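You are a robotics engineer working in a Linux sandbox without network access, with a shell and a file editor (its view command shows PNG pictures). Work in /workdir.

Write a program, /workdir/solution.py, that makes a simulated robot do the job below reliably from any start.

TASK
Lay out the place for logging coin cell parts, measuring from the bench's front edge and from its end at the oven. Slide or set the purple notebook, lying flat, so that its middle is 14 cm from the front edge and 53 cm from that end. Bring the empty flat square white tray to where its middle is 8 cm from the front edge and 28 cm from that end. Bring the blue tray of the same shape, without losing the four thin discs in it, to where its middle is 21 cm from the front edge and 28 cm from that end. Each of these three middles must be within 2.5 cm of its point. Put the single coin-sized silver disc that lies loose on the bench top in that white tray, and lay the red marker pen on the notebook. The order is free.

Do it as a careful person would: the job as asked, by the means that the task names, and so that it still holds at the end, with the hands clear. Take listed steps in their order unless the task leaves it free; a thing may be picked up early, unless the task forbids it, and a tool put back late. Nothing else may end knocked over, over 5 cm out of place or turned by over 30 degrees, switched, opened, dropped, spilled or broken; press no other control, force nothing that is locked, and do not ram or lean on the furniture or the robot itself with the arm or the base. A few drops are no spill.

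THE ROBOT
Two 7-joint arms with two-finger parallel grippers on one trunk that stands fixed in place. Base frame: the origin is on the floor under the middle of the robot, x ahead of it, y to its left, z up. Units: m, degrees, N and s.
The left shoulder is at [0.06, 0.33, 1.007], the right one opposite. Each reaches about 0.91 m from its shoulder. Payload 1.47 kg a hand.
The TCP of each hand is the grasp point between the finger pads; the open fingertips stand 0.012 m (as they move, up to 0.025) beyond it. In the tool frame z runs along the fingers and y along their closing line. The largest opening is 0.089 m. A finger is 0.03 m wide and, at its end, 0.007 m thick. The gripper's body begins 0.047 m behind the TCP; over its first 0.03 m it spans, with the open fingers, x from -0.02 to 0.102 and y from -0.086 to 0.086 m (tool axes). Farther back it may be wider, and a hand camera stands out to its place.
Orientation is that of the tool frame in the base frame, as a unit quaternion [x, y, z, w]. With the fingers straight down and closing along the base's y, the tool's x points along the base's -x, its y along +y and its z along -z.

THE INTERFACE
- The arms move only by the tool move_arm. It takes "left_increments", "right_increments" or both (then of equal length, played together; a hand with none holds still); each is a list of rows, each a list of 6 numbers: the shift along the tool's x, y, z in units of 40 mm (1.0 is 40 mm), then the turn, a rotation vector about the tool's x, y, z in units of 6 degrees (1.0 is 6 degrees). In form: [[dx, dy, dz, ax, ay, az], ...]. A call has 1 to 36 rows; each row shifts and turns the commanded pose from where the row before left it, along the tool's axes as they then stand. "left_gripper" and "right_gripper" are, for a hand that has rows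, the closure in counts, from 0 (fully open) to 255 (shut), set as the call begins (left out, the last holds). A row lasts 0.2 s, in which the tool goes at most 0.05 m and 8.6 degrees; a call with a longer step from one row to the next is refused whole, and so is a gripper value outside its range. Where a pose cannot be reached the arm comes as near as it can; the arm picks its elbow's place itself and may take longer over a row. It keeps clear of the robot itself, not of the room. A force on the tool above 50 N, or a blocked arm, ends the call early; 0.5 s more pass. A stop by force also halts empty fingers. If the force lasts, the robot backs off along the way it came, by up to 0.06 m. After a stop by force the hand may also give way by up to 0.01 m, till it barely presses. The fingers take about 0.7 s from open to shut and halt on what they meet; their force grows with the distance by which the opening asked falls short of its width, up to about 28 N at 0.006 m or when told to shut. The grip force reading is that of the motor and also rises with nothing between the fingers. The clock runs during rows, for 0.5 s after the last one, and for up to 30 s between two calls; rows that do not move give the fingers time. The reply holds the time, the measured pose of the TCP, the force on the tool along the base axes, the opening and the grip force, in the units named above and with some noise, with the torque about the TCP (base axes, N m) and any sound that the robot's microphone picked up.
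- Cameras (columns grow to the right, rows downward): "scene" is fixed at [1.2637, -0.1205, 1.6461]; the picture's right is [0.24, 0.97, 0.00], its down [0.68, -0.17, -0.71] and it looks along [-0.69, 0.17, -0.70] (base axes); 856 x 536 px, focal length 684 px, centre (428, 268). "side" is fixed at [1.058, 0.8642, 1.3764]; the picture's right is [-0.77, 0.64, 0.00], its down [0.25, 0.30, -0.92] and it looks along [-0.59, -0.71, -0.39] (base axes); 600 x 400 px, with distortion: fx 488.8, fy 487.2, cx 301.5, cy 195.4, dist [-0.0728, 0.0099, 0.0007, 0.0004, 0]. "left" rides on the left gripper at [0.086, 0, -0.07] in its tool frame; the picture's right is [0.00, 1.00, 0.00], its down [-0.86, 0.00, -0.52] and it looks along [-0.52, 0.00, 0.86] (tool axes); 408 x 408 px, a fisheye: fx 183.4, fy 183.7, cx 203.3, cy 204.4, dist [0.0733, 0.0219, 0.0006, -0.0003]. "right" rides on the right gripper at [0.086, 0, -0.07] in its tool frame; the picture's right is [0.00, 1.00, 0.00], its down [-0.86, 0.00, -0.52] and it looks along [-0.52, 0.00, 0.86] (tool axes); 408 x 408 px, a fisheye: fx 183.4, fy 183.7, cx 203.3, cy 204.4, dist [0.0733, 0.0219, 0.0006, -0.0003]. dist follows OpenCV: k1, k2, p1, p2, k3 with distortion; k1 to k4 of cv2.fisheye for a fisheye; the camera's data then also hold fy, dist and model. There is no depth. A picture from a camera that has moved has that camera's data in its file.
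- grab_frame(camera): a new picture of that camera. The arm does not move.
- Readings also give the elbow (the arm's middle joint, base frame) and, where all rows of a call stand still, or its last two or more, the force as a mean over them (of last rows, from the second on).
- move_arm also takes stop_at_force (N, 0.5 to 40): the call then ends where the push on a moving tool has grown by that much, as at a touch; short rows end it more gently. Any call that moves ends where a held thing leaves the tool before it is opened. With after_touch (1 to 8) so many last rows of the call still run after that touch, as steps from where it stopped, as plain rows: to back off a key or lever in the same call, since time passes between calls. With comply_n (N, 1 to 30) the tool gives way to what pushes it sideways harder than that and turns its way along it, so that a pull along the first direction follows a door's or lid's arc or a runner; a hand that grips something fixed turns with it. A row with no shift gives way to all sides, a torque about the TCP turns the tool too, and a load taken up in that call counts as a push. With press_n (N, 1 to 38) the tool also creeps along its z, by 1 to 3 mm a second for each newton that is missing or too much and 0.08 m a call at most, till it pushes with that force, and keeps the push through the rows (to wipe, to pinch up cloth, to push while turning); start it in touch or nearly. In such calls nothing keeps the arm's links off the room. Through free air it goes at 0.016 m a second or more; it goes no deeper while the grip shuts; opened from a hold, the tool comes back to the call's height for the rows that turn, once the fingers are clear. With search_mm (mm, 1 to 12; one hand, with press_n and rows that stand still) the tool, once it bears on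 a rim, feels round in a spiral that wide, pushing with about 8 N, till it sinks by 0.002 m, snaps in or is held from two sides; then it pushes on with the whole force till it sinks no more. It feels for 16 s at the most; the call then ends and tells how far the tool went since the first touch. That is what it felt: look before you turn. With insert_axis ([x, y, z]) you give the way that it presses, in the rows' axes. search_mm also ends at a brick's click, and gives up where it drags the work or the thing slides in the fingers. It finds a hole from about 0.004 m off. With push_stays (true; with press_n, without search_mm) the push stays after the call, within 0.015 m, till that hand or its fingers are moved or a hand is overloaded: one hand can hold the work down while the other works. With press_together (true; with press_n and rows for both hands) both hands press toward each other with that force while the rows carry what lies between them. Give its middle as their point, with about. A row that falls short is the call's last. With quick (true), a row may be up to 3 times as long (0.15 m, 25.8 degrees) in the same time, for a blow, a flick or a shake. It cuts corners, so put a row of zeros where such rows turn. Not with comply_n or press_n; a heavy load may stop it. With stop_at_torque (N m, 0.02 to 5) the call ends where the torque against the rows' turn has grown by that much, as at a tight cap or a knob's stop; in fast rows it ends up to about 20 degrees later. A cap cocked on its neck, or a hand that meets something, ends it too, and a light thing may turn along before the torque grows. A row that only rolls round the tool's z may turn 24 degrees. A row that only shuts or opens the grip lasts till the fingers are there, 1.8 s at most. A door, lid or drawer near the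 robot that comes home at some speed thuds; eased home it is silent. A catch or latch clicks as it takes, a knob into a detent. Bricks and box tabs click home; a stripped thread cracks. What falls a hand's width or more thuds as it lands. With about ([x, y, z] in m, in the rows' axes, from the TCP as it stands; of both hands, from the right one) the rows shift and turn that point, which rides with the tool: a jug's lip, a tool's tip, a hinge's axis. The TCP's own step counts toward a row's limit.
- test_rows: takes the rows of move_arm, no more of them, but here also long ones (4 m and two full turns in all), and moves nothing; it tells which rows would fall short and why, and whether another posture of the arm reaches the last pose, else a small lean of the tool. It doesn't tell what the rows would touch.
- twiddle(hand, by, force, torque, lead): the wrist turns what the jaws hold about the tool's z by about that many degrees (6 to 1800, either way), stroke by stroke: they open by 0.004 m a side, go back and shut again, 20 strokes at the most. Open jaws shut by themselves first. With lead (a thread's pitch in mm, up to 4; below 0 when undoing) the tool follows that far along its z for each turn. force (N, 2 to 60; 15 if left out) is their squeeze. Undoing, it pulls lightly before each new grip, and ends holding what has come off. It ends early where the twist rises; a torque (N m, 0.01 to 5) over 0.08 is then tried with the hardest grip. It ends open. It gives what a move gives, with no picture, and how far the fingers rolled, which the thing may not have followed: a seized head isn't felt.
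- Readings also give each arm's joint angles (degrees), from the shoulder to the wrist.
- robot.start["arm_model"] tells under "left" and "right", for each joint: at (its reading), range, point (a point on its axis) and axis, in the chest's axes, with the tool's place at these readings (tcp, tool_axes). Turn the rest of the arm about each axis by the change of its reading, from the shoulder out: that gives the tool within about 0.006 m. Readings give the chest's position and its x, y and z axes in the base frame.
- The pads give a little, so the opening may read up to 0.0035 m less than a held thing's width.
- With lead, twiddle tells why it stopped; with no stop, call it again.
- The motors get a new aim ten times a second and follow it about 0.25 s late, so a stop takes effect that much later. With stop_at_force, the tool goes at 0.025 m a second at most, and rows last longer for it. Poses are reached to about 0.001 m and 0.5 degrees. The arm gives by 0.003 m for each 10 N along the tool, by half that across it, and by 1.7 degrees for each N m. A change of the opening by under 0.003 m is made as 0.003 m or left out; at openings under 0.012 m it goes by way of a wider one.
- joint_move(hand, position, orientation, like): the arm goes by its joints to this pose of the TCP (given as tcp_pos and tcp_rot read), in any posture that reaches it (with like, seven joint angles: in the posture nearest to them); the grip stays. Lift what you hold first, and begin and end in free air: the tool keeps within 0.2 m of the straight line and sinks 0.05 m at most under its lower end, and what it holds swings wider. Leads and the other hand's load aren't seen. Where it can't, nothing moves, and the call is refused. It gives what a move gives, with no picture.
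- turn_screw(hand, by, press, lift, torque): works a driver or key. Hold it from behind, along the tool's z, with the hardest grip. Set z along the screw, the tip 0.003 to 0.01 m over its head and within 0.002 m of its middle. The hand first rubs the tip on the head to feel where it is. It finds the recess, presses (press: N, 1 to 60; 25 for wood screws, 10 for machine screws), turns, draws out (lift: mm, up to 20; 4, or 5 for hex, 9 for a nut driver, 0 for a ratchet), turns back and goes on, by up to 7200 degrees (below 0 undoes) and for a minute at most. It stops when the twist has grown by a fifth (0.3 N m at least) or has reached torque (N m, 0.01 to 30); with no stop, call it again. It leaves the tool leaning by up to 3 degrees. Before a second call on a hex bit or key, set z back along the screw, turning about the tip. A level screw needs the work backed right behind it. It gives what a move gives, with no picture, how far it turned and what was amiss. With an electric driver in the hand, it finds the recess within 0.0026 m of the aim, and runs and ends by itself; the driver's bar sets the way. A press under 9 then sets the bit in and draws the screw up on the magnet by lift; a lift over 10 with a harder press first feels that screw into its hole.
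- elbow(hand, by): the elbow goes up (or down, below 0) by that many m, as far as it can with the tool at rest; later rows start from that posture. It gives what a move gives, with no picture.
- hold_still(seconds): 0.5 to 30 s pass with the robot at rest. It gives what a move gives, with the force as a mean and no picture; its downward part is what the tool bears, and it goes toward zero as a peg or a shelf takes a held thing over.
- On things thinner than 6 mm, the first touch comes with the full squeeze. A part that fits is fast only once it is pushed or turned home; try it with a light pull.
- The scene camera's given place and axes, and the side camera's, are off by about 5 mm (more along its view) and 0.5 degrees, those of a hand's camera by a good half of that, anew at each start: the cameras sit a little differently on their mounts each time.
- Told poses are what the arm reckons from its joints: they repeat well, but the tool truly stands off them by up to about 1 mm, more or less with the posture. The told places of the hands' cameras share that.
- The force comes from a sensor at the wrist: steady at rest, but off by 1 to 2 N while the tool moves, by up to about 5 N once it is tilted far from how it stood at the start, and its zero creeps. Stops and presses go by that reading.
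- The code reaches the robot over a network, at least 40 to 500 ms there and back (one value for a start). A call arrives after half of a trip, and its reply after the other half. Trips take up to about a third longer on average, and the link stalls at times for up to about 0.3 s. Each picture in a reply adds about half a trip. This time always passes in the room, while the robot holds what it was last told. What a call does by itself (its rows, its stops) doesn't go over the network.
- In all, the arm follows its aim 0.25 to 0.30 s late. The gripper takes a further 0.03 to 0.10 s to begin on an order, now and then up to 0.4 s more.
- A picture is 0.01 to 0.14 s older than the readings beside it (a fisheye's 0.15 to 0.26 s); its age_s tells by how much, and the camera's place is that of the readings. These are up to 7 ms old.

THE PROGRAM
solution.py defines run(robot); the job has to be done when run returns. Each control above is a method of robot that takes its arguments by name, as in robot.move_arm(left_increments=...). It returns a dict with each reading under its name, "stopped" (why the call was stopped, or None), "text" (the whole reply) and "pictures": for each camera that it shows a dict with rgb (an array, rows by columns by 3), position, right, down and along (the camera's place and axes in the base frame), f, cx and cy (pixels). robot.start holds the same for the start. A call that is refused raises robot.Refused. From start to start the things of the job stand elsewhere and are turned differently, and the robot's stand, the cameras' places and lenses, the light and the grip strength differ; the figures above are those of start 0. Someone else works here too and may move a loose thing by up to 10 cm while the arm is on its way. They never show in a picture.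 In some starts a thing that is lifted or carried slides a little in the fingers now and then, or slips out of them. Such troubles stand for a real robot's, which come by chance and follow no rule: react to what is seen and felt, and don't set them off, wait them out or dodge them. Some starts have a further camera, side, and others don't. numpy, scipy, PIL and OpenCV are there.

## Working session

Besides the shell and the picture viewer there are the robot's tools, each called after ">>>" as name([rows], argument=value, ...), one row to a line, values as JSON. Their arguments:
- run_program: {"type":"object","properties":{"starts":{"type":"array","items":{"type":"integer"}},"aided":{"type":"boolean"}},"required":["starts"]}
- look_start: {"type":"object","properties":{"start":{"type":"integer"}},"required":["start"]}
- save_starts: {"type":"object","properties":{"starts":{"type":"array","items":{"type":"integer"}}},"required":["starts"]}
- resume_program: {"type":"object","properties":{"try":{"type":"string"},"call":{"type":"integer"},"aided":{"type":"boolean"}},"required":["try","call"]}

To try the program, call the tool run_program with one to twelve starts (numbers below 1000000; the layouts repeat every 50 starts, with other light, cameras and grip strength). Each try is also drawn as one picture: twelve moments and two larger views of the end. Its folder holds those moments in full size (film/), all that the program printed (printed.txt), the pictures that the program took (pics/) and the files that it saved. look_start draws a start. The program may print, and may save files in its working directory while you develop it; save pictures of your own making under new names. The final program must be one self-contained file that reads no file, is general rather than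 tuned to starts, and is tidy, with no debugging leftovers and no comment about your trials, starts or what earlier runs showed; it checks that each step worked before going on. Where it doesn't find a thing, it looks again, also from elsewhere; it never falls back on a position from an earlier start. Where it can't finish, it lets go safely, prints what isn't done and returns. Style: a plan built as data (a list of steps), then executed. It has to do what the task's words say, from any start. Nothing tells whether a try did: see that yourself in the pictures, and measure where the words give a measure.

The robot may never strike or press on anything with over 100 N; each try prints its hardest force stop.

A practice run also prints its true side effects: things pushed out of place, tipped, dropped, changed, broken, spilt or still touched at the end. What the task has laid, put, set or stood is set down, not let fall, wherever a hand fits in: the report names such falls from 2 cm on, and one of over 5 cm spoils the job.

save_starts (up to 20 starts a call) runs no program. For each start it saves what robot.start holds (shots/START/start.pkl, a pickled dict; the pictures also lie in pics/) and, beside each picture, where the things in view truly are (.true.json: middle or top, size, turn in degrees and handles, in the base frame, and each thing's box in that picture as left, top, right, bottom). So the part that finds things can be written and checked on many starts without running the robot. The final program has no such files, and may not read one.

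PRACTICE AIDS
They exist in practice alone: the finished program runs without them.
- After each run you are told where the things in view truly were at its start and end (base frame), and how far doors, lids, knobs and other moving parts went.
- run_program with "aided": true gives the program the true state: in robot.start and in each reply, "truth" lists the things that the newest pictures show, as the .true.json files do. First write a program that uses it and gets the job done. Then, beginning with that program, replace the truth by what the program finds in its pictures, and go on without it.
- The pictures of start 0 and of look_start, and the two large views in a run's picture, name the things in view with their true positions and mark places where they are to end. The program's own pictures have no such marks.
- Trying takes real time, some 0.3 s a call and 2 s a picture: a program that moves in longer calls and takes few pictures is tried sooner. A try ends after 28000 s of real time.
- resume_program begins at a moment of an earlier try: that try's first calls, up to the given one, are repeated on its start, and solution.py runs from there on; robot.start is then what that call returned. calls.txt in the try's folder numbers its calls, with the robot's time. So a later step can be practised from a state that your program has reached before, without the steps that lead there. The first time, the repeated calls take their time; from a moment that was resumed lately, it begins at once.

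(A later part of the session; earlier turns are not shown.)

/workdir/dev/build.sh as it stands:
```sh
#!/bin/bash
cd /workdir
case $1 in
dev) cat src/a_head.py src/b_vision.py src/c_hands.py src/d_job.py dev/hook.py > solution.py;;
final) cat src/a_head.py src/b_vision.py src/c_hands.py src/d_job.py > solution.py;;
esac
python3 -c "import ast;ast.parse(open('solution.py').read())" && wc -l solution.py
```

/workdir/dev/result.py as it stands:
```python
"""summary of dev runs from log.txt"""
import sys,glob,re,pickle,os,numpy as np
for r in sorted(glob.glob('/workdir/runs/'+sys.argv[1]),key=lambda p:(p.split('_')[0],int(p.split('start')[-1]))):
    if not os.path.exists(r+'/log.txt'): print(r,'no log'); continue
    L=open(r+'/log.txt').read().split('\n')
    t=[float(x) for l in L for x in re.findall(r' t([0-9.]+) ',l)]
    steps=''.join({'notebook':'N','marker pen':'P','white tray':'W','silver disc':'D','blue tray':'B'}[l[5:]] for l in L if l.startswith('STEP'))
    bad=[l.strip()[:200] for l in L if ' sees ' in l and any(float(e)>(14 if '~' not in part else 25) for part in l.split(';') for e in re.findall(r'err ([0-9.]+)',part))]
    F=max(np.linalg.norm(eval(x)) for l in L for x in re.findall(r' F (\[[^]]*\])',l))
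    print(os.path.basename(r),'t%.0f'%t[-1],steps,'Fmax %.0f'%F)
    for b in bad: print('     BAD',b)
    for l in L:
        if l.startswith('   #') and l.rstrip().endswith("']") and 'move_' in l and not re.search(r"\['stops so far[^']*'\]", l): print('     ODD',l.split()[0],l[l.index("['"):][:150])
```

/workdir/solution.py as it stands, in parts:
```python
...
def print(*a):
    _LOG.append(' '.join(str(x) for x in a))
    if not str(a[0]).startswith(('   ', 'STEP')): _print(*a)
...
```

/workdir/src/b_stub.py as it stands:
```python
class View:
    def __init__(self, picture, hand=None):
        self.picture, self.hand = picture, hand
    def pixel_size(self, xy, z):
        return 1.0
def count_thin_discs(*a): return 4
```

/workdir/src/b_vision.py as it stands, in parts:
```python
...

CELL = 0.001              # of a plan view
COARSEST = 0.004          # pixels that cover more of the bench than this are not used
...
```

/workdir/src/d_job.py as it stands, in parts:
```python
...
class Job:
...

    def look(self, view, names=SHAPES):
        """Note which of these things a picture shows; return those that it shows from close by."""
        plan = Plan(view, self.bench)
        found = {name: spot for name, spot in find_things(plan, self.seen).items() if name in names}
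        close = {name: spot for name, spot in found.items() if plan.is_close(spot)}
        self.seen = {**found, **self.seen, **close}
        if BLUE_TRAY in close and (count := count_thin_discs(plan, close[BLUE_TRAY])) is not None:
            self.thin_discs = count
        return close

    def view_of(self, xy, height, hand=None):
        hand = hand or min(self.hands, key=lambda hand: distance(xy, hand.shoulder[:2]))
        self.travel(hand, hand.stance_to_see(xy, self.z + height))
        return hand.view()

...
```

```bash
cd /workdir; python3 dev/result.py '017*'; for r in runs/017_start1{04,05,06,13,14,16}; do echo $r; grep -E "sees.*notebook \[|TRUE notebook| bench " $r/log.txt | sed -E 's/; (blue|white|marker|silver).*//' | cut -c1-150 | awk 'NR<=14'; done
```

```text
017_start104 t174 NPWDB Fmax 11
017_start105 t178 NNPWDB Fmax 12
017_start106 t207 NPWDDB Fmax 12
017_start108 t221 NPWDDB Fmax 12
     BAD #80 v24 sees blue tray~ [ 0.783 -0.281] -1 err 4.3; marker pen~ [0.674 0.132] -176 err 2.4; silver disc [ 0.694 -0.052] 0 err 22.8 (0.2s)
017_start109 t254 NPWDDBB Fmax 12
017_start111 t235 NNNPWDDB Fmax 14
017_start113 t239 NPWDDB Fmax 11
017_start114 t258 NPWWDDB Fmax 11
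017_start115 t176 NPWDDB Fmax 11
017_start116 t208 NPWDDB Fmax 12
017_start117 t222 NPPWDDB Fmax 14
     BAD #49 v16 sees marker pen [ 0.581 -0.06 ] 160 err 16.3; silver disc [ 0.668 -0.014] 0 err 3.1 (0.1s)
017_start118 t269 NPWWWDDB Fmax 12
runs/017_start104
   #4 bench Bench(corner=array([ 0.43216691, -0.34745626]), yaw=-0.05099807514985172, z=0.86)
   #6 bench Bench(corner=array([ 0.43207064, -0.34851284]), yaw=-0.17108247583410474, z=0.86)
   #13 v6 sees notebook [0.563 0.329] 0 err 3.5 (0.3s)
   #23 v8 sees notebook [0.564 0.326] -0 err 4.7
   #25 v9 sees notebook [0.562 0.322] 0 err 6.9 (0.1s)
      TRUE notebook now [0.567, 0.263, 0.866] yaw -90.0 tilt 0 (was [0.56, 0.328, 0.866] yaw -90.0)
      TRUE notebook now [0.57, 0.19, 0.866] yaw -91.0 tilt 0 (was [0.567, 0.263, 0.866] yaw -90.0)
   #42 v13 sees notebook [0.574 0.187] -1 err 5.2
   #57 v17 sees notebook [0.574 0.187] -1 err 4.8
   #104 v28 sees notebook [0.574 0.187] -1 err 5.5
runs/017_start105
   #4 bench Bench(corner=array([ 0.43372673, -0.39546624]), yaw=0.4574177673110611, z=0.86)
   #6 bench Bench(corner=array([ 0.43101646, -0.39773516]), yaw=-0.00452529490290772, z=0.86)
   #13 v6 sees notebook [0.591 0.217] 0 err 1.9 (0.3s)
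   #23 v8 sees notebook [0.593 0.213] -0 err 2.8
   #25 v9 sees notebook [0.592 0.212] -0 err 4.4 (0.2s)
      TRUE notebook now [0.599, 0.215, 0.866] yaw -90.0 tilt 0 (was [0.593, 0.216, 0.866] yaw -90.0)
      TRUE notebook now [0.584, 0.217, 0.866] yaw -90.0 tilt 0 (was [0.599, 0.215, 0.866] yaw -90.0)
      TRUE notebook now [0.585, 0.143, 0.866] yaw -89.0 tilt 0 (was [0.584, 0.217, 0.866] yaw -90.0)
   #39 v12 sees notebook [0.584 0.143] 0 err 0.9
   #41 v13 sees notebook [0.584 0.139] 0 err 4.1
   #43 v14 sees notebook [0.585 0.139] 0 err 4.3 (0.1s)
      TRUE notebook now [0.574, 0.142, 0.866] yaw -89.0 tilt 0 (was [0.585, 0.143, 0.866] yaw -89.0)
   #57 v17 sees notebook [0.574 0.141] 1 err 1.5
   #72 v21 sees notebook [0.573 0.139] 0 err 2.8
runs/017_start106
   #4 bench Bench(corner=array([ 0.48324504, -0.39586972]), yaw=0.32613100610474816, z=0.86)
   #6 bench Bench(corner=array([ 0.48289509, -0.39876913]), yaw=0.1315118450382684, z=0.86)
   #13 v6 sees notebook [0.572 0.433] 0 err 4.2 (0.4s)
   #23 v8 sees notebook [0.571 0.435] -0 err 2.6 (0.2s)
   #25 v9 sees notebook [0.57  0.434] -0 err 3.0 (0.2s)
      TRUE notebook now [0.585, 0.362, 0.866] yaw -91.0 tilt 0 (was [0.57, 0.437, 0.866] yaw -90.0)
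      TRUE notebook now [0.597, 0.288, 0.866] yaw -92.0 tilt 0 (was [0.585, 0.362, 0.866] yaw -91.0)
      TRUE notebook now [0.609, 0.215, 0.866] yaw -89.0 tilt 0 (was [0.597, 0.288, 0.866] yaw -92.0)
      TRUE notebook now [0.621, 0.143, 0.866] yaw -87.0 tilt 0 (was [0.609, 0.215, 0.866] yaw -89.0)
   #47 v15 sees notebook [0.622 0.137] 2 err 5.8
   #62 v19 sees notebook [0.622 0.139] 2 err 3.7
   #92 v26 sees notebook [0.622 0.139] 3 err 4.2
   #94 v27 sees notebook [0.622 0.139] 3 err 4.5
   #124 v34 sees notebook [0.622 0.138] 2 err 4.9
runs/017_start113
   #4 bench Bench(corner=array([ 0.48359022, -0.44818638]), yaw=0.44754474368017577, z=0.86)
   #6 bench Bench(corner=array([ 0.482711  , -0.44889547]), yaw=0.3584154205058297, z=0.86)
   #13 v6 sees notebook [0.66  0.381] 0 err 3.2 (0.3s)
   #23 v8 sees notebook [0.661 0.381] -0 err 3.5 (0.2s)
   #25 v9 sees notebook [0.658 0.383] 0 err 1.6 (0.2s)
      TRUE notebook now [0.663, 0.384, 0.866] yaw -90.0 tilt 0 (was [0.659, 0.384, 0.866] yaw -90.0)
      TRUE notebook now [0.626, 0.381, 0.866] yaw -90.0 tilt 0 (was [0.663, 0.384, 0.866] yaw -90.0)
      TRUE notebook now [0.622, 0.283, 0.866] yaw -92.0 tilt 0 (was [0.626, 0.381, 0.866] yaw -90.0)
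      TRUE notebook now [0.624, 0.187, 0.866] yaw -93.0 tilt 0 (was [0.622, 0.283, 0.866] yaw -92.0)
      TRUE notebook now [0.626, 0.086, 0.866] yaw -90.0 tilt 0 (was [0.624, 0.187, 0.866] yaw -93.0)
   #45 v14 sees notebook [0.628 0.084] 0 err 2.6
   #60 v18 sees notebook [0.627 0.083] 0 err 3.7
   #91 v26 sees notebook [0.627 0.085] 0 err 0.9
   #123 v34 sees notebook [0.628 0.081] 0 err 5.8
runs/017_start114
   #4 bench Bench(corner=array([ 0.48335822, -0.44596695]), yaw=0.2537107150495032, z=0.86)
   #6 bench Bench(corner=array([ 0.48332008, -0.44702659]), yaw=0.30219938766547044, z=0.86)
   #13 v6 sees notebook [0.645 0.384] 0 err 2.1 (0.3s)
   #23 v8 sees notebook [0.646 0.385] 1 err 2.0 (0.3s)
   #25 v9 sees notebook [0.643 0.384] 0 err 2.0 (0.2s)
      TRUE notebook now [0.649, 0.385, 0.866] yaw -90.0 tilt 0 (was [0.644, 0.385, 0.866] yaw -90.0)
      TRUE notebook now [0.629, 0.386, 0.866] yaw -90.0 tilt 0 (was [0.649, 0.385, 0.866] yaw -90.0)
      TRUE notebook now [0.623, 0.315, 0.866] yaw -90.0 tilt 0 (was [0.629, 0.386, 0.866] yaw -90.0)
      TRUE notebook now [0.626, 0.234, 0.866] yaw -92.0 tilt 0 (was [0.623, 0.315, 0.866] yaw -90.0)
      TRUE notebook now [0.627, 0.163, 0.866] yaw -90.0 tilt 0 (was [0.626, 0.234, 0.866] yaw -92.0)
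      TRUE notebook now [0.627, 0.092, 0.866] yaw -89.0 tilt 0 (was [0.627, 0.163, 0.866] yaw -90.0)
   #48 v15 sees notebook [0.629 0.089] 1 err 3.9
   #63 v19 sees notebook [0.629 0.091] 1 err 2.1
   #137 v37 sees notebook [0.629 0.088] 1 err 3.9
runs/017_start116
   #4 bench Bench(corner=array([ 0.48342659, -0.34801471]), yaw=0.11116146320138398, z=0.86)
   #6 bench Bench(corner=array([ 0.48223269, -0.34952124]), yaw=-0.0037056130894228545, z=0.86)
   #13 v6 sees notebook [0.61  0.554] -0 err 0.7 (0.3s)
   #23 v8 sees notebook [0.611 0.551] -0 err 3.8 (0.2s)
   #25 v9 sees notebook [0.61  0.553] -0 err 1.8 (0.2s)
      TRUE notebook now [0.613, 0.46, 0.866] yaw -86.0 tilt 0 (was [0.61, 0.555, 0.866] yaw -90.0)
      TRUE notebook now [0.613, 0.376, 0.866] yaw -82.0 tilt 0 (was [0.613, 0.46, 0.866] yaw -86.0)
      TRUE notebook now [0.617, 0.28, 0.866] yaw -84.0 tilt 0 (was [0.613, 0.376, 0.866] yaw -82.0)
      TRUE notebook now [0.619, 0.192, 0.866] yaw -85.0 tilt 0 (was [0.617, 0.28, 0.866] yaw -84.0)
   #48 v15 sees notebook [0.619 0.189] 5 err 2.7
   #58 v18 sees notebook [0.619 0.188] 5 err 3.6 (0.1s)
   #63 v19 sees notebook [0.62 0.19] 4 err 2.4
   #93 v26 sees notebook [0.62  0.187] 4 err 5.3
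   #126 v34 sees notebook [0.619 0.188] 4 err 3.7
```

```bash
cd /workdir; cat dev/ctx.sh; grep -n -B8 -A14 "#80 v24" runs/017_start108/log.txt | cut -c1-220; echo; grep -n -B6 -A8 "#49 v16" runs/017_start117/log.txt | cut -c1-220
```

```text
#!/bin/bash
# ctx.sh run before after
grep -n -B$2 -A$3 -E '^[a-z].*:|^the ' runs/$1/log.txt | sed -E 's/ q \[[^]]*\]//; s/ F \[[^]]*\]//; s/^[0-9]+[-:] *//; s/the force on the tool changed.*/TOUCH/; s/\((left|right) hand\): //' | cut -c1-170
90-   #75 t142.3 move_ r n1 {'right_gripper': 0} pos [0.612, -0.0773, 0.9354] w 0.0888 F [0.2, 0.3, 0.2] q [14, 28, 13, 83, -7, 68, 28]  
91-   #76 v22 sees white tray [ 0.613 -0.117] 90 err 1.1; silver disc [ 0.726 -0.052] 0 err 1.9 (0.2s)
92-STEP silver disc
93-   #77 t144.8 move_ r n4  pos [0.6837, -0.0692, 0.9608] w 0.0888 F [-0.1, 0.2, 0.1] q [10, 31, 16, 81, -11, 54, 6]  
94-   #78 v23 sees notebook~ [0.674 0.14 ] 4 err 4.8; blue tray~ [ 0.783 -0.276] -2 err 2.1; white tray [ 0.614 -0.117] -90 err 2.0; marker pen~ [0.675 0.133] -176 err 1.0; silver disc [ 0.726 -0.051] 0 err 1.9 (0.3s)
95-      TRUE silver disc now [0.713, -0.051, 0.862] yaw -14.0 tilt 0 (was [0.724, -0.051, 0.861] yaw -16.0)
96-   #79 t148.1 move_ r n2  pos [0.7332, -0.0477, 0.9397] w 0.0888 F [0.1, 0.2, 0.3] q [14, 45, 15, 61, -12, 60, 5]  
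97-      TRUE silver disc now [0.671, -0.052, 0.862] yaw -13.0 tilt 0 (was [0.713, -0.051, 0.862] yaw -14.0)
98:   #80 v24 sees blue tray~ [ 0.783 -0.281] -1 err 4.3; marker pen~ [0.674 0.132] -176 err 2.4; silver disc [ 0.694 -0.052] 0 err 22.8 (0.2s)
99-silver disc: the silver disc is not where it was last seen
100-   #81 t150.3 move_ r n3  pos [0.6522, -0.0704, 0.9588] w 0.0888 F [0.3, -0.3, -0.2] q [9, 24, 17, 91, -9, 50, 6]  
101-   #82 v25 sees notebook [0.674 0.133] 4 err 5.3; blue tray~ [ 0.783 -0.276] -3 err 2.0; white tray [ 0.613 -0.116] 90 err 2.2; marker pen [0.676 0.133] -176 err 0.8; silver disc [ 0.673 -0.052] 0 err 1.9 (0.2s)
102-STEP silver disc
103-   #83 t152.8 move_ r n3  pos [0.6724, -0.052, 0.9358] w 0.0888 F [0.3, -0.2, -0.1] q [15, 46, 16, 56, -12, 78, 0]  
104-   #84 v26 sees blue tray~ [ 0.782 -0.279] -1 err 2.1; white tray [ 0.614 -0.116] -89 err 2.5; silver disc [ 0.672 -0.053] 0 err 1.0 (0.2s)
105-   #85 t154.8 move_ r n1  pos [0.671, -0.0529, 0.9359] w 0.0888 F [0.2, -0.1, -0.2] q [15, 45, 16, 57, -12, 78, 0]  
106-   #86 t156.3 move_ r n1 {'right_gripper': 139} pos [0.671, -0.0529, 0.936] w 0.0401 F [0.1, -0.2, 0.0] q [15, 45, 16, 57, -12, 78, 0]  
107-   #87 t161.1 move_ r n19 {'stop_at_force': 3.0} pos [0.6711, -0.0527, 0.8843] w 0.0401 F [-0.1, 0.0, 0.7] q [15, 46, 16, 63, -12, 70, 0]  19 (right hand): the force on the tool changed by as much as was asked; the 
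108-   #88 v27 sees silver disc [ 0.672 -0.052] 0 err 1.0 (0.1s)
109-   #89 t163.2 move_ r n1 {'right_gripper': 255} pos [0.6711, -0.0523, 0.8855] w 0.0199 F [0.1, 1.0, 2.4] q [15, 46, 16, 63, -12, 71, 0]  
110-      TRUE silver disc now [0.671, -0.053, 0.883] yaw -13.0 tilt 0 (was [0.671, -0.052, 0.862] yaw -13.0)
111-   #90 t164.7 move_ r n3  pos [0.6719, -0.053, 0.9067] w 0.0199 F [-0.5, 0.0, -0.3] q [15, 46, 16, 60, -11, 74, 0]  
112-      TRUE silver disc now [0.613, -0.116, 0.882] yaw -13.0 tilt 0 (was [0.671, -0.053, 0.883] yaw -13.0)

55-   #46 t81.0 move_ l n14  pos [0.5792, 0.1459, 1.0196] w 0.0883 F [0.6, 0.1, 0.0] q [6, 3, 13, 109, -1, 52, 0]  
56-   #47 v15 sees notebook [0.625 0.138] 5 err 4.8; marker pen~ [ 0.546 -0.02 ] 160 err 2.1; silver disc [ 0.668 -0.014] 0 err 3.1 (0.2s)
57-STEP marker pen
58-      TRUE marker pen now [0.585, -0.062, 0.869] yaw 161.0 tilt 0 (was [0.546, -0.018, 0.869] yaw 160.0)
59-   #48 t83.4 move_ l n5  pos [0.5431, -0.0187, 0.9344] w 0.0888 F [0.1, 0.0, 0.3] q [21, 26, 18, 87, -9, 66, 21]  
60-      TRUE marker pen now [0.593, -0.071, 0.869] yaw 162.0 tilt 0 (was [0.585, -0.062, 0.869] yaw 161.0)
61:   #49 v16 sees marker pen [ 0.581 -0.06 ] 160 err 16.3; silver disc [ 0.668 -0.014] 0 err 3.1 (0.1s)
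62-marker pen: the marker pen is not where it was last seen
63-      TRUE marker pen now [0.607, -0.088, 0.869] yaw 162.0 tilt 0 (was [0.593, -0.071, 0.869] yaw 162.0)
64-   #50 t86.5 move_ l n10  pos [0.4342, 0.3301, 1.0811] w 0.0883 F [0.4, -0.5, -0.5] q [0, -20, 0, 118, 0, 81, 0]  
65-   #51 t89.7 move_ r n8  pos [0.5404, -0.0824, 0.9604] w 0.0888 F [0.2, -0.1, 0.3] q [12, 3, 14, 118, -1, 42, 0]  
66-   #52 v17 sees notebook~ [0.623 0.143] 5 err 2.6; blue tray~ [ 0.714 -0.278] -13 err 3.6; marker pen [ 0.609 -0.089] 162 err 2.3; silver disc [ 0.668 -0.012] 0 err 1.6 (0.1s)
67-STEP marker pen
68-   #53 t93.3 move_ r n8  pos [0.4357, -0.3306, 1.0806] w 0.0888 F [0.3, -0.3, 0.2] q [0, -20, 0, 118, 0, 81, 0]  
69-   #54 t96.7 move_ l n13  pos [0.6051, -0.0877, 0.9376] w 0.0888 F [0.2, 0.0, 0.2] q [26, 39, 17, 70, -16, 63, 28]  
```

```bash
cd /workdir; cp -r src /tmp/src_backup; rm -f src/b_stub.py; python3 - <<'E'
import re
p='src/b_vision.py'
s=open(p).read()
s=s.replace('# of a plan view','# of a chart of the bench')
s=re.sub(r'\bPlan\b','Chart',s); s=re.sub(r'\bplan\b','chart',s)
open(p,'w').write(s)
p='src/d_job.py'
s=open(p).read()
a=s.index('    def look(self'); b=s.index('    def view_of')
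s=s[:a]+re.sub(r'\bplan\b','chart',s[a:b])+s[b:]
s=re.sub(r'\bPlan\(','Chart(',s)
open(p,'w').write(s)
E
grep -n -w -i "plan" src/*.py; dev/build.sh final; awk 'length>120{print FNR": "length": "$0}' solution.py; awk 'length>115' solution.py | wc -l; grep -l "Plan" dev/*.py
```

```text
src/a_head.py:3:The hand cameras measure the bench's corner and find the five things. PLAN says
src/a_head.py:27:PLAN = [
src/c_hands.py:65:        """Points on the ground plan of both fingers."""
src/d_job.py:141:    """What is known of the bench and the things, and the actions that PLAN is made of."""
src/d_job.py:308:    # Working through the plan
src/d_job.py:332:    def execute(self, plan):
src/d_job.py:334:        tries = dict.fromkeys(plan, TRIES)
src/d_job.py:337:            return next((step for step in plan if tries[step] and not self.is_done(step)), None)
src/d_job.py:506:    def report(self, plan):
src/d_job.py:507:        faults = [f"the {step.thing} is not in its place" for step in plan if not self.is_done(step)]
src/d_job.py:517:        job.execute(PLAN)
src/d_job.py:521:    job.report(PLAN)
1274 solution.py
7
dev/circ.py
dev/evalv.py
```

```bash
cd /workdir; sed -i 's/\bPlan(/Chart(/g; s/\.Plan\b/.Chart/g' dev/circ.py dev/evalv.py; python3 - <<'E'
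import ast,builtins,symtable
src=open('solution.py').read()
top=symtable.symtable(src,'s','exec')
defined={s.get_name() for s in top.get_symbols() if s.is_assigned() or s.is_imported() or s.is_namespace()}
def walk(t):
    for s in t.get_symbols():
        if s.is_global() and s.is_referenced() and s.get_name() not in defined and not hasattr(builtins,s.get_name()):
            print('undefined',t.get_name(),s.get_name())
        if t.get_type()=='function' and s.is_local() and not s.is_referenced() and s.get_name() not in('_','self') and not any(s.get_name() in c.get_identifiers() for c in t.get_children()):
            print('unused',t.get_name(),s.get_name())
    for c in t.get_children(): walk(c)
walk(top)
E
grep -n -E "open\(|truth|pickle|imwrite|sleep" solution.py; grep -n "#" solution.py | grep -v -- "-----" | cut -c1-150 | head -70
```

```text
undefined top self
unused mount_offset starts
unused genexpr .0
unused blobs least
unused blobs most
unused blobs labels
unused genexpr .0
unused genexpr .0
unused misfit pose
unused find_box chart
unused find_box edges
unused find_box area
unused genexpr .0
unused genexpr .0
unused genexpr .0
unused genexpr .0
unused finger_parts half
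unused genexpr .0
unused genexpr .0
unused genexpr .0
unused genexpr .0
unused genexpr .0
unused genexpr .0
unused choose_way bench
unused choose_way grip
unused choose_way middle
unused choose_way points
unused choose_way foot
unused genexpr .0
unused genexpr .0
unused look names
unused genexpr .0
unused genexpr .0
unused others name
unused genexpr .0
unused genexpr .0
unused genexpr .0
unused genexpr .0
unused genexpr .0
21:    action: str           # "slide" or "carry"
23:    point: tuple = None   # where its middle goes: (from the front edge, from the oven end)
24:    onto: str = None      # or the thing that it goes on or in
41:    corner: float         # radius of the outline's corners
42:    floor: float = None   # height of the face that other things can lie on
47:    approach: float       # opening on the way down
48:    release: float        # opening that lets go
49:    tips: float           # height of the fingertips over the thing's foot
50:    depth: float          # how far the tips reach below the line of contact
51:    held: tuple           # least and greatest opening with the thing between the pads
52:    max_lean: float = 40  # of the fingers from the vertical
57:    opening: float        # of the fingers whose tips draw the thing along
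58:    force: float          # in newtons
59:    off_middle: tuple     # how far from the thing's middle they may press
83:THIN_DISCS = 4            # in the blue tray
85:BENCH_HEIGHT = 0.86       # serves for the first pictures, until the top has been felt
86:STRIP_DEPTH = 0.31        # the bench is free this far from its front edge
87:STRIP_LENGTH = 1.15       # and is searched this far from its end
88:LOW_GEAR = (0.40, 0.105)  # up to this depth, what stands behind the strip is lower than this
90:HOVER = 0.05              # fingertips over the bench between places
91:CARRY_GAP = 0.007         # a carried thing passes this far over what lies under it
92:AIM_TOLERANCE = 0.010     # a middle is brought this near to its point
93:KEEP_TOLERANCE = 0.015    # and has to stay this near: the task's 2.5 cm, less the error of measuring
94:SURPRISE = 0.015          # a thing this far from where it was thought calls for new plans
95:TRIES = 12                # of one step
96:REVIEWS = 4               # of the whole place
196:CELL = 0.001              # of a chart of the bench
197:COARSEST = 0.004          # pixels that cover more of the bench than this are not used
198:FINE = 0.002              # pixels of a hand camera up to this size are good to measure and grip by
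199:THIN_DISC = 0.016         # diameter
200:HUES = {NOTEBOOK: 58, BLUE_TRAY: 142, PEN: -3}     # of (log red/green, log blue/green)
201:COVER_WIDTH = 0.148                                # of the notebook without its spiral
202:PEN_MARKS = (0.044, -0.065)                        # red cap and red tail, from the pen's middle
204:# In a hand camera's picture, in focal lengths from its centre; the left half mirrors the right.
206:GRIPPER_BODY = 0.57                                # hides all that is lower in the picture
209:FINGER_TIP = np.array([0.003, 0.047, 0.008])       # of the open gripper, in the tool's axes
461:    # An edge is kept by its doubled angle, so that dark on light counts like light on dark.
533:HEEL = np.array([-FINGER_WIDTH / 2, 0.0, 0.025])   # fingertip edge away from the camera, tool axes
537:                 [-0.06, 0.0, -0.08]])             # the gripper's outermost low points
539:WRIST_BACK, WRIST_OFFSET = 0.247, 0.076            # from the TCP to the wrist's centre
540:WRIST_REACH = (0.30, 0.628)                        # of that centre from the shoulder
541:WRIST_TURN = 130                                   # of the hand from the arm's bearing
908:    # Moving between places
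933:    # Looking
1001:    # Getting ready
1061:    # Working through the plan
1130:    # Sliding
1187:    # Carrying
1249:    # Ending
1271:    except Exception as error:    # whatever went wrong, the hands have to let go
```

>>> run_program(starts=[30,31,32,33,34,35,36,37,38,39])

```text
start 30: the program ran to its end; ended at 225 s after 125 calls; force stops 0; side effects: none; picture: runs/018_start30/film.png
truly, at the start (base frame, m): notebook middle [0.67, 0.199, 0.866], turned -90.0 degrees; front strip of the bench top [0.67, 0.6, 0.86], turned -90.0 degrees; cell parts tray middle [0.597, -0.36, 0.867], turned -59.0 degrees; cell parts tray middle [0.738, -0.306, 0.867], turned -120.0 degrees; coin cell can middle [0.751, -0.083, 0.861], turned -29.0 degrees; marker pen middle [0.58, -0.082, 0.869], turned 173.0 degrees; coin cell spacer middle [0.716, -0.312, 0.864], turned -120.0 degrees; coin cell spacer middle [0.733, -0.283, 0.864], turned -120.0 degrees; coin cell spacer middle [0.743, -0.327, 0.864], turned -120.0 degrees; coin cell spacer middle [0.759, -0.299, 0.864], turned -120.0 degrees
truly, at the end (base frame, m): notebook middle [0.672, 0.086, 0.866], turned -89.0 degrees; front strip of the bench top [0.67, 0.6, 0.86], turned -90.0 degrees; cell parts tray middle [0.611, -0.169, 0.867], turned -90.0 degrees; cell parts tray middle [0.74, -0.17, 0.867], turned 180.0 degrees; coin cell can middle [0.61, -0.167, 0.865], turned -23.0 degrees; marker pen middle [0.678, 0.084, 0.882], turned -179.0 degrees; coin cell spacer middle [0.725, -0.185, 0.864], turned 180.0 degrees; coin cell spacer middle [0.725, -0.154, 0.864], turned 180.0 degrees; coin cell spacer middle [0.758, -0.185, 0.864], turned 180.0 degrees; coin cell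 spacer middle [0.758, -0.154, 0.864], turned 180.0 degrees
truly, parts that move: mixer cup slides from 0 (shut) to 3 (open) mm: -0 at the start, -0 to -0 on the way, -0 at the end; stirrer plate heat dial turns from 270 (shut) to 0 (open) degrees: 270 at the start, 270 to 270 on the way, 270 at the end; stirrer plate stir dial turns from 0 (shut) to 180 (open) degrees: 0 at the start, 0 to 0 on the way, 0 at the end; top bench unit drawer slides from 0 (shut) to 475 (open) mm: 0 at the start, 0 to 0 on the way, 0 at the end; pellet press power button slides from 0 (shut) to 2 (open) mm: -0 at the start, -0 to -0 on the way, -0 at the end; pellet press release button slides from 0 (shut) to 2 (open) mm: -0 at the start, -0 to -0 on the way, -0 at the end; pellet press guard door turns from 0 (shut) to 115 (open) degrees: 0 at the start, 0 to 0 on the way, 0 at the end; second bench unit drawer slides from 0 (shut) to 475 (open) mm: 0 at the start, 0 to 0 on the way, 0 at the end
Done: everything is in its place.

start 31: the program ran to its end; ended at 231 s after 143 calls; force stops 0; side effects: none; picture: runs/018_start31/film.png
truly, at the start (base frame, m): notebook middle [0.522, 0.397, 0.866], turned -90.0 degrees; front strip of the bench top [0.57, 0.6, 0.86], turned -90.0 degrees; cell parts tray middle [0.465, -0.281, 0.867], turned -79.0 degrees; cell parts tray middle [0.688, -0.297, 0.867], turned -70.0 degrees; coin cell can middle [0.695, -0.058, 0.861], turned -67.0 degrees; marker pen middle [0.524, -0.088, 0.869], turned -1.0 degrees; stirring rod middle [0.73, 0.15, 0.863], turned -88.0 degrees
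truly, at the end (base frame, m): notebook middle [0.577, 0.089, 0.866], turned -83.0 degrees; front strip of the bench top [0.57, 0.6, 0.86], turned -90.0 degrees; cell parts tray middle [0.518, -0.169, 0.867], turned -90.0 degrees; cell parts tray middle [0.644, -0.167, 0.867], turned -90.0 degrees; coin cell can middle [0.517, -0.169, 0.865], turned -81.0 degrees; marker pen middle [0.583, 0.083, 0.882], turned 6.0 degrees; coin cell spacer middle [0.628, -0.183, 0.864], turned -90.0 degrees; coin cell spacer middle [0.628, -0.15, 0.864], turned -90.0 degrees; coin cell spacer middle [0.659, -0.183, 0.864], turned -90.0 degrees; coin cell spacer middle [0.659, -0.15, 0.864], turned -90.0 degrees; stirring rod middle [0.73, 0.15, 0.863], turned -88.0 degrees
truly, parts that move: mixer cup slides from 0 (shut) to 3 (open) mm: -0 at the start, -0 to -0 on the way, -0 at the end; stirrer plate heat dial turns from 270 (shut) to 0 (open) degrees: 270 at the start, 270 to 270 on the way, 270 at the end; top bench unit drawer slides from 0 (shut) to 475 (open) mm: 0 at the start, 0 to 0 on the way, 0 at the end; stirrer plate stir dial turns from 0 (shut) to 180 (open) degrees: 0 at the start, 0 to 0 on the way, 0 at the end; pellet press power button slides from 0 (shut) to 2 (open) mm: -0 at the start, -0 to -0 on the way, -0 at the end; pellet press release button slides from 0 (shut) to 2 (open) mm: -0 at the start, -0 to -0 on the way, -0 at the end; pellet press start button slides from 0 (shut) to 2 (open) mm: -0 at the start, -0 to -0 on the way, -0 at the end; pellet press guard door turns from 0 (shut) to 115 (open) degrees: 0 at the start, 0 to 0 on the way, 0 at the end
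silver disc: the silver disc is not where it was last seen
Done: everything is in its place.

start 32: the program ran to its end; ended at 256 s after 153 calls; force stops 0; side effects: none; picture: runs/018_start32/film.png
truly, at the start (base frame, m): notebook middle [0.64, 0.411, 0.866], turned -90.0 degrees; front strip of the bench top [0.62, 0.65, 0.86], turned -90.0 degrees; cell parts tray middle [0.535, -0.201, 0.867], turned 153.0 degrees; cell parts tray middle [0.696, -0.25, 0.867], turned 140.0 degrees; coin cell can middle [0.712, -0.033, 0.861], turned -175.0 degrees; marker pen middle [0.56, -0.015, 0.869], turned -15.0 degrees; coin cell spacer middle [0.674, -0.251, 0.864], turned 140.0 degrees; coin cell spacer middle [0.694, -0.227, 0.864], turned 140.0 degrees
truly, at the end (base frame, m): notebook middle [0.624, 0.134, 0.866], turned -91.0 degrees; front strip of the bench top [0.62, 0.65, 0.86], turned -90.0 degrees; cell parts tray middle [0.562, -0.117, 0.867], turned 180.0 degrees; cell parts tray middle [0.692, -0.119, 0.867], turned 180.0 degrees; coin cell can middle [0.562, -0.114, 0.865], turned -177.0 degrees; marker pen middle [0.628, 0.13, 0.882], turned -1.0 degrees; coin cell spacer middle [0.676, -0.134, 0.864], turned 180.0 degrees; coin cell spacer middle [0.676, -0.103, 0.864], turned 180.0 degrees; coin cell spacer middle [0.709, -0.134, 0.864], turned 180.0 degrees; coin cell spacer middle [0.709, -0.103, 0.864], turned 180.0 degrees; stirring rod middle [0.78, 0.2, 0.863], turned -88.0 degrees
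truly, parts that move: mixer cup slides from 0 (shut) to 3 (open) mm: -0 at the start, -0 to -0 on the way, -0 at the end; stirrer plate heat dial turns from 270 (shut) to 0 (open) degrees: 270 at the start, 270 to 270 on the way, 270 at the end; stirrer plate stir dial turns from 0 (shut) to 180 (open) degrees: 0 at the start, 0 to 0 on the way, 0 at the end; top bench unit drawer slides from 0 (shut) to 475 (open) mm: 0 at the start, 0 to 0 on the way, 0 at the end; pellet press power button slides from 0 (shut) to 2 (open) mm: -0 at the start, -0 to -0 on the way, -0 at the end; pellet press release button slides from 0 (shut) to 2 (open) mm: -0 at the start, -0 to -0 on the way, -0 at the end; pellet press start button slides from 0 (shut) to 2 (open) mm: -0 at the start, -0 to -0 on the way, -0 at the end; pellet press guard door turns from 0 (shut) to 115 (open) degrees: 0 at the start, 0 to 0 on the way, 0 at the end
notebook: the notebook is not squarely under the fingers
notebook: the left hand caught on something
Done: everything is in its place.

start 33: the program ran to its end; ended at 282 s after 187 calls; force stops 0; side effects: none; picture: runs/018_start33/film.png
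truly, at the start (base frame, m): notebook middle [0.629, 0.359, 0.866], turned -90.0 degrees; front strip of the bench top [0.62, 0.65, 0.86], turned -90.0 degrees; cell parts tray middle [0.55, -0.306, 0.867], turned 172.0 degrees; cell parts tray middle [0.682, -0.28, 0.867], turned 104.0 degrees; coin cell can middle [0.7, -0.035, 0.861], turned 36.0 degrees; marker pen middle [0.491, 0.12, 0.869], turned -88.0 degrees; teaspoon middle [0.79, 0.78, 0.867], turned -86.0 degrees; coin cell spacer middle [0.663, -0.268, 0.864], turned 104.0 degrees; coin cell spacer middle [0.672, -0.3, 0.864], turned 104.0 degrees; coin cell spacer middle [0.694, -0.261, 0.864], turned 104.0 degrees
truly, at the end (base frame, m): notebook middle [0.628, 0.14, 0.866], turned -92.0 degrees; front strip of the bench top [0.62, 0.65, 0.86], turned -90.0 degrees; cell parts tray middle [0.562, -0.116, 0.867], turned 180.0 degrees; cell parts tray middle [0.692, -0.116, 0.867], turned -180.0 degrees; coin cell can middle [0.562, -0.116, 0.865], turned 35.0 degrees; marker pen middle [0.491, 0.12, 0.869], turned -88.0 degrees; coin cell spacer middle [0.677, -0.131, 0.864], turned -179.0 degrees; coin cell spacer middle [0.676, -0.1, 0.864], turned -179.0 degrees; coin cell spacer middle [0.71, -0.131, 0.864], turned -179.0 degrees; coin cell spacer middle [0.709, -0.1, 0.864], turned -179.0 degrees; stirring rod middle [0.78, 0.2, 0.863], turned -88.0 degrees
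truly, parts that move: mixer cup slides from 0 (shut) to 3 (open) mm: -0 at the start, -0 to -0 on the way, -0 at the end; stirrer plate heat dial turns from 270 (shut) to 0 (open) degrees: 270 at the start, 270 to 270 on the way, 270 at the end; stirrer plate stir dial turns from 0 (shut) to 180 (open) degrees: 0 at the start, 0 to 0 on the way, 0 at the end; top bench unit drawer slides from 0 (shut) to 475 (open) mm: 0 at the start, 0 to 0 on the way, 0 at the end; pellet press power button slides from 0 (shut) to 2 (open) mm: -0 at the start, -0 to -0 on the way, -0 at the end; pellet press release button slides from 0 (shut) to 2 (open) mm: -0 at the start, -0 to -0 on the way, -0 at the end; pellet press start button slides from 0 (shut) to 2 (open) mm: -0 at the start, -0 to -0 on the way, -0 at the end; pellet press guard door turns from 0 (shut) to 115 (open) degrees: 0 at the start, 0 to 0 on the way, 0 at the end
marker pen: there is no free place on the bench
marker pen: there is no free place on the bench
marker pen: there is no free place on the bench
marker pen: there is no free place on the bench
marker pen: there is no free place on the bench
marker pen: there is no free place on the bench
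marker pen: there is no free place on the bench
marker pen: there is no free place on the bench
marker pen: there is no free place on the bench
marker pen: there is no free place on the bench
marker pen: there is no free place on the bench
marker pen: there is no free place on the bench
white tray: the right hand has no proper hold (opening 0.0000 m)
Not done: the marker pen is not in its place

start 34: the program ran to its end; ended at 234 s after 146 calls; force stops 0; side effects: none; picture: runs/018_start34/film.png
truly, at the start (base frame, m): notebook middle [0.609, 0.439, 0.866], turned -90.0 degrees; front strip of the bench top [0.57, 0.65, 0.86], turned -90.0 degrees; cell parts tray middle [0.481, -0.221, 0.867], turned -66.0 degrees; cell parts tray middle [0.652, -0.271, 0.867], turned -124.0 degrees; coin cell can middle [0.696, -0.007, 0.861], turned -103.0 degrees; marker pen middle [0.51, -0.015, 0.869], turned -15.0 degrees; coin cell spacer middle [0.63, -0.275, 0.864], turned -124.0 degrees; coin cell spacer middle [0.648, -0.248, 0.864], turned -124.0 degrees; coin cell spacer middle [0.655, -0.293, 0.864], turned -124.0 degrees; coin cell spacer middle [0.674, -0.265, 0.864], turned -124.0 degrees; stirring rod middle [0.73, 0.2, 0.863], turned -88.0 degrees
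truly, at the end (base frame, m): notebook middle [0.573, 0.136, 0.866], turned -90.0 degrees; front strip of the bench top [0.57, 0.65, 0.86], turned -90.0 degrees; cell parts tray middle [0.51, -0.117, 0.867], turned -90.0 degrees; cell parts tray middle [0.642, -0.118, 0.867], turned -90.0 degrees; coin cell can middle [0.512, -0.116, 0.865], turned -109.0 degrees; marker pen middle [0.578, 0.131, 0.882], turned 0.0 degrees; coin cell spacer middle [0.626, -0.134, 0.864], turned -90.0 degrees; coin cell spacer middle [0.657, -0.134, 0.864], turned -90.0 degrees; coin cell spacer middle [0.626, -0.101, 0.864], turned -90.0 degrees; coin cell spacer middle [0.657, -0.101, 0.864], turned -90.0 degrees; stirring rod middle [0.73, 0.2, 0.863], turned -88.0 degrees
truly, parts that move: mixer cup slides from 0 (shut) to 3 (open) mm: -0 at the start, -0 to -0 on the way, -0 at the end; stirrer plate heat dial turns from 270 (shut) to 0 (open) degrees: 270 at the start, 270 to 270 on the way, 270 at the end; stirrer plate stir dial turns from 0 (shut) to 180 (open) degrees: 0 at the start, 0 to 0 on the way, 0 at the end; top bench unit drawer slides from 0 (shut) to 475 (open) mm: 0 at the start, 0 to 0 on the way, 0 at the end; pellet press power button slides from 0 (shut) to 2 (open) mm: -0 at the start, -0 to -0 on the way, -0 at the end; pellet press release button slides from 0 (shut) to 2 (open) mm: -0 at the start, -0 to -0 on the way, -0 at the end; pellet press start button slides from 0 (shut) to 2 (open) mm: -0 at the start, -0 to -0 on the way, -0 at the end; pellet press guard door turns from 0 (shut) to 115 (open) degrees: 0 at the start, 0 to 0 on the way, 0 at the end
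Done: everything is in its place.

start 35: the program ran to its end; ended at 200 s after 126 calls; force stops 0; side effects: none; picture: runs/018_start35/film.png
truly, at the start (base frame, m): notebook middle [0.674, 0.272, 0.866], turned -90.0 degrees; front strip of the bench top [0.67, 0.65, 0.86], turned -90.0 degrees; cell parts tray middle [0.616, -0.217, 0.867], turned 147.0 degrees; cell parts tray middle [0.786, -0.202, 0.867], turned 92.0 degrees; coin cell can middle [0.715, -0.014, 0.861], turned 126.0 degrees; marker pen middle [0.61, -0.015, 0.869], turned -15.0 degrees
truly, at the end (base frame, m): notebook middle [0.671, 0.139, 0.866], turned -89.0 degrees; front strip of the bench top [0.67, 0.65, 0.86], turned -90.0 degrees; cell parts tray middle [0.609, -0.118, 0.867], turned -179.0 degrees; cell parts tray middle [0.74, -0.119, 0.867], turned 90.0 degrees; coin cell can middle [0.611, -0.116, 0.865], turned 112.0 degrees; marker pen middle [0.673, 0.133, 0.882], turned 1.0 degrees; coin cell spacer middle [0.725, -0.135, 0.864], turned 90.0 degrees; coin cell spacer middle [0.725, -0.102, 0.864], turned 90.0 degrees; coin cell spacer middle [0.756, -0.135, 0.864], turned 90.0 degrees; coin cell spacer middle [0.756, -0.102, 0.864], turned 90.0 degrees
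truly, parts that move: mixer cup slides from 0 (shut) to 3 (open) mm: -0 at the start, -0 to -0 on the way, -0 at the end; stirrer plate heat dial turns from 270 (shut) to 0 (open) degrees: 270 at the start, 270 to 270 on the way, 270 at the end; stirrer plate stir dial turns from 0 (shut) to 180 (open) degrees: 0 at the start, 0 to 0 on the way, 0 at the end; top bench unit drawer slides from 0 (shut) to 475 (open) mm: 0 at the start, 0 to 0 on the way, 0 at the end; pellet press power button slides from 0 (shut) to 2 (open) mm: -0 at the start, -0 to -0 on the way, -0 at the end; pellet press release button slides from 0 (shut) to 2 (open) mm: -0 at the start, -0 to -0 on the way, -0 at the end; pellet press start button slides from 0 (shut) to 2 (open) mm: -0 at the start, -0 to -0 on the way, -0 at the end; pellet press guard door turns from 0 (shut) to 115 (open) degrees: 0 at the start, 0 to 0 on the way, 0 at the end
Done: everything is in its place.

start 36: the program ran to its end; ended at 208 s after 133 calls; force stops 0; side effects: none; picture: runs/018_start36/film.png
truly, at the start (base frame, m): notebook middle [0.596, 0.294, 0.866], turned -90.0 degrees; front strip of the bench top [0.62, 0.6, 0.86], turned -90.0 degrees; cell parts tray middle [0.557, -0.319, 0.867], turned -43.0 degrees; cell parts tray middle [0.689, -0.304, 0.867], turned -144.0 degrees; coin cell can middle [0.7, -0.075, 0.861], turned -99.0 degrees; marker pen middle [0.56, -0.065, 0.869], turned -15.0 degrees; coin cell spacer middle [0.667, -0.3, 0.864], turned -144.0 degrees; coin cell spacer middle [0.693, -0.281, 0.864], turned -144.0 degrees
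truly, at the end (base frame, m): notebook middle [0.615, 0.088, 0.866], turned -91.0 degrees; front strip of the bench top [0.62, 0.6, 0.86], turned -90.0 degrees; cell parts tray middle [0.563, -0.167, 0.867], turned 0.0 degrees; cell parts tray middle [0.694, -0.172, 0.867], turned -90.0 degrees; coin cell can middle [0.582, -0.154, 0.865], turned -106.0 degrees; marker pen middle [0.62, 0.086, 0.882], turned -2.0 degrees; coin cell spacer middle [0.678, -0.188, 0.864], turned -90.0 degrees; coin cell spacer middle [0.678, -0.155, 0.864], turned -90.0 degrees; coin cell spacer middle [0.709, -0.188, 0.864], turned -90.0 degrees; coin cell spacer middle [0.709, -0.155, 0.864], turned -90.0 degrees; stirring rod middle [0.78, 0.15, 0.863], turned -88.0 degrees
truly, parts that move: mixer cup slides from 0 (shut) to 3 (open) mm: -0 at the start, -0 to -0 on the way, -0 at the end; top bench unit drawer slides from 0 (shut) to 475 (open) mm: 0 at the start, 0 to 0 on the way, 0 at the end; stirrer plate heat dial turns from 270 (shut) to 0 (open) degrees: 270 at the start, 270 to 270 on the way, 270 at the end; stirrer plate stir dial turns from 0 (shut) to 180 (open) degrees: 0 at the start, 0 to 0 on the way, 0 at the end; pellet press power button slides from 0 (shut) to 2 (open) mm: -0 at the start, -0 to -0 on the way, -0 at the end; pellet press release button slides from 0 (shut) to 2 (open) mm: -0 at the start, -0 to -0 on the way, -0 at the end; pellet press start button slides from 0 (shut) to 2 (open) mm: -0 at the start, -0 to -0 on the way, -0 at the end
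marker pen: the marker pen is not where it was last seen
silver disc: the right hand has no proper hold (opening 0.0000 m)
Done: everything is in its place.

start 37: the program ran to its end; ended at 204 s after 139 calls; force stops 0; side effects: none; picture: runs/018_start37/film.png
truly, at the start (base frame, m): notebook middle [0.607, 0.288, 0.866], turned -90.0 degrees; front strip of the bench top [0.62, 0.6, 0.86], turned -90.0 degrees; cell parts tray middle [0.522, -0.324, 0.867], turned 41.0 degrees; cell parts tray middle [0.713, -0.303, 0.867], turned 87.0 degrees; coin cell can middle [0.726, -0.069, 0.861], turned -39.0 degrees; marker pen middle [0.56, -0.065, 0.869], turned -15.0 degrees; coin cell spacer middle [0.699, -0.286, 0.864], turned 87.0 degrees; coin cell spacer middle [0.697, -0.319, 0.864], turned 87.0 degrees; coin cell spacer middle [0.73, -0.288, 0.864], turned 87.0 degrees; coin cell spacer middle [0.728, -0.321, 0.864], turned 87.0 degrees
truly, at the end (base frame, m): notebook middle [0.622, 0.089, 0.866], turned -93.0 degrees; front strip of the bench top [0.62, 0.6, 0.86], turned -90.0 degrees; cell parts tray middle [0.561, -0.165, 0.867], turned 0.0 degrees; cell parts tray middle [0.692, -0.165, 0.867], turned 90.0 degrees; coin cell can middle [0.558, -0.163, 0.865], turned -38.0 degrees; marker pen middle [0.625, 0.084, 0.882], turned -2.0 degrees; coin cell spacer middle [0.677, -0.183, 0.864], turned 90.0 degrees; coin cell spacer middle [0.677, -0.15, 0.864], turned 90.0 degrees; coin cell spacer middle [0.708, -0.183, 0.864], turned 90.0 degrees; coin cell spacer middle [0.708, -0.15, 0.864], turned 90.0 degrees; stirring rod middle [0.78, 0.15, 0.863], turned -88.0 degrees
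truly, parts that move: mixer cup slides from 0 (shut) to 3 (open) mm: -0 at the start, -0 to -0 on the way, -0 at the end; top bench unit drawer slides from 0 (shut) to 475 (open) mm: 0 at the start, 0 to 0 on the way, 0 at the end; stirrer plate heat dial turns from 270 (shut) to 0 (open) degrees: 270 at the start, 270 to 270 on the way, 270 at the end; stirrer plate stir dial turns from 0 (shut) to 180 (open) degrees: 0 at the start, 0 to 0 on the way, 0 at the end; pellet press power button slides from 0 (shut) to 2 (open) mm: -0 at the start, -0 to -0 on the way, -0 at the end; pellet press release button slides from 0 (shut) to 2 (open) mm: -0 at the start, -0 to -0 on the way, -0 at the end; pellet press start button slides from 0 (shut) to 2 (open) mm: -0 at the start, -0 to -0 on the way, -0 at the end; pellet press guard door turns from 0 (shut) to 115 (open) degrees: 0 at the start, 0 to 0 on the way, 0 at the end
notebook: the notebook is not where it was last seen
Done: everything is in its place.

start 38: the program ran to its end; ended at 219 s after 115 calls; force stops 0; side effects: none; picture: runs/018_start38/film.png
truly, at the start (base frame, m): notebook middle [0.544, 0.475, 0.866], turned -90.0 degrees; front strip of the bench top [0.57, 0.65, 0.86], turned -90.0 degrees; cell parts tray middle [0.463, -0.242, 0.867], turned 87.0 degrees; cell parts tray middle [0.612, -0.259, 0.867], turned -28.0 degrees; coin cell can middle [0.445, -0.12, 0.861], turned -86.0 degrees; marker pen middle [0.551, -0.023, 0.869], turned -169.0 degrees; coin cell spacer middle [0.589, -0.265, 0.864], turned -28.0 degrees; coin cell spacer middle [0.604, -0.238, 0.864], turned -28.0 degrees; coin cell spacer middle [0.619, -0.281, 0.864], turned -28.0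 degrees; coin cell spacer middle [0.633, -0.253, 0.864], turned -28.0 degrees; stirring rod middle [0.73, 0.2, 0.863], turned -88.0 degrees
truly, at the end (base frame, m): notebook middle [0.579, 0.137, 0.866], turned -88.0 degrees; front strip of the bench top [0.57, 0.65, 0.86], turned -90.0 degrees; cell parts tray middle [0.511, -0.118, 0.867], turned 89.0 degrees; cell parts tray middle [0.642, -0.122, 0.867], turned -1.0 degrees; coin cell can middle [0.511, -0.119, 0.865], turned -86.0 degrees; marker pen middle [0.584, 0.137, 0.882], turned -177.0 degrees; coin cell spacer middle [0.625, -0.137, 0.864], turned -1.0 degrees; coin cell spacer middle [0.625, -0.106, 0.864], turned -1.0 degrees; coin cell spacer middle [0.658, -0.138, 0.864], turned -2.0 degrees; coin cell spacer middle [0.658, -0.107, 0.864], turned -2.0 degrees; stirring rod middle [0.73, 0.2, 0.863], turned -88.0 degrees
truly, parts that move: mixer cup slides from 0 (shut) to 3 (open) mm: -0 at the start, -0 to -0 on the way, -0 at the end; stirrer plate heat dial turns from 270 (shut) to 0 (open) degrees: 270 at the start, 270 to 270 on the way, 270 at the end; stirrer plate stir dial turns from 0 (shut) to 180 (open) degrees: 0 at the start, 0 to 0 on the way, 0 at the end; top bench unit drawer slides from 0 (shut) to 475 (open) mm: 0 at the start, 0 to 0 on the way, 0 at the end; pellet press power button slides from 0 (shut) to 2 (open) mm: -0 at the start, -0 to -0 on the way, -0 at the end; pellet press release button slides from 0 (shut) to 2 (open) mm: -0 at the start, -0 to -0 on the way, -0 at the end; pellet press start button slides from 0 (shut) to 2 (open) mm: -0 at the start, -0 to -0 on the way, -0 at the end; pellet press guard door turns from 0 (shut) to 115 (open) degrees: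 0 at the start, 0 to 0 on the way, 0 at the end
Done: everything is in its place.

start 39: the program ran to its end; ended at 200 s after 111 calls; force stops 0; side effects: none; picture: runs/018_start39/film.png
truly, at the start (base frame, m): notebook middle [0.563, 0.426, 0.866], turned -90.0 degrees; front strip of the bench top [0.57, 0.65, 0.86], turned -90.0 degrees; cell parts tray middle [0.476, -0.234, 0.867], turned -133.0 degrees; cell parts tray middle [0.621, -0.272, 0.867], turned 99.0 degrees; coin cell can middle [0.655, -0.048, 0.861], turned 10.0 degrees; marker pen middle [0.548, -0.032, 0.869], turned 2.0 degrees; coin cell spacer middle [0.604, -0.259, 0.864], turned 99.0 degrees; stirring rod middle [0.73, 0.2, 0.863], turned -88.0 degrees; coin cell spacer middle [0.609, -0.291, 0.864], turned 99.0 degrees; coin cell spacer middle [0.634, -0.254, 0.864], turned 99.0 degrees; coin cell spacer middle [0.639, -0.286, 0.864], turned 99.0 degrees; pellet press power button middle [0.83, 0.145, 0.955], slid to -0.0 (shut 0.0, open 0.002); pellet press release button middle [0.857, 0.145, 0.976], slid to -0.0 (shut 0.0, open 0.002)
truly, at the end (base frame, m): notebook middle [0.575, 0.136, 0.866], turned -92.0 degrees; front strip of the bench top [0.57, 0.65, 0.86], turned -90.0 degrees; cell parts tray middle [0.512, -0.118, 0.867], turned -90.0 degrees; cell parts tray middle [0.639, -0.118, 0.867], turned 90.0 degrees; coin cell can middle [0.51, -0.119, 0.865], turned 9.0 degrees; marker pen middle [0.579, 0.133, 0.882], turned -2.0 degrees; coin cell spacer middle [0.624, -0.135, 0.864], turned 90.0 degrees; coin cell spacer middle [0.655, -0.135, 0.864], turned 90.0 degrees; coin cell spacer middle [0.624, -0.102, 0.864], turned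 90.0 degrees; coin cell spacer middle [0.655, -0.102, 0.864], turned 90.0 degrees; stirring rod middle [0.73, 0.2, 0.863], turned -88.0 degrees
truly, parts that move: pellet press power button slides from 0 (shut) to 2 (open) mm: -0 at the start, -0 to -0 on the way, -0 at the end; pellet press release button slides from 0 (shut) to 2 (open) mm: -0 at the start, -0 to -0 on the way, -0 at the end; mixer cup slides from 0 (shut) to 3 (open) mm: -0 at the start, -0 to -0 on the way, -0 at the end; stirrer plate heat dial turns from 270 (shut) to 0 (open) degrees: 270 at the start, 270 to 270 on the way, 270 at the end; stirrer plate stir dial turns from 0 (shut) to 180 (open) degrees: 0 at the start, 0 to 0 on the way, 0 at the end; top bench unit drawer slides from 0 (shut) to 475 (open) mm: 0 at the start, 0 to 0 on the way, 0 at the end; pellet press start button slides from 0 (shut) to 2 (open) mm: -0 at the start, -0 to -0 on the way, -0 at the end; pellet press guard door turns from 0 (shut) to 115 (open) degrees: 0 at the start, 0 to 0 on the way, 0 at the end
Done: everything is in its place.
```

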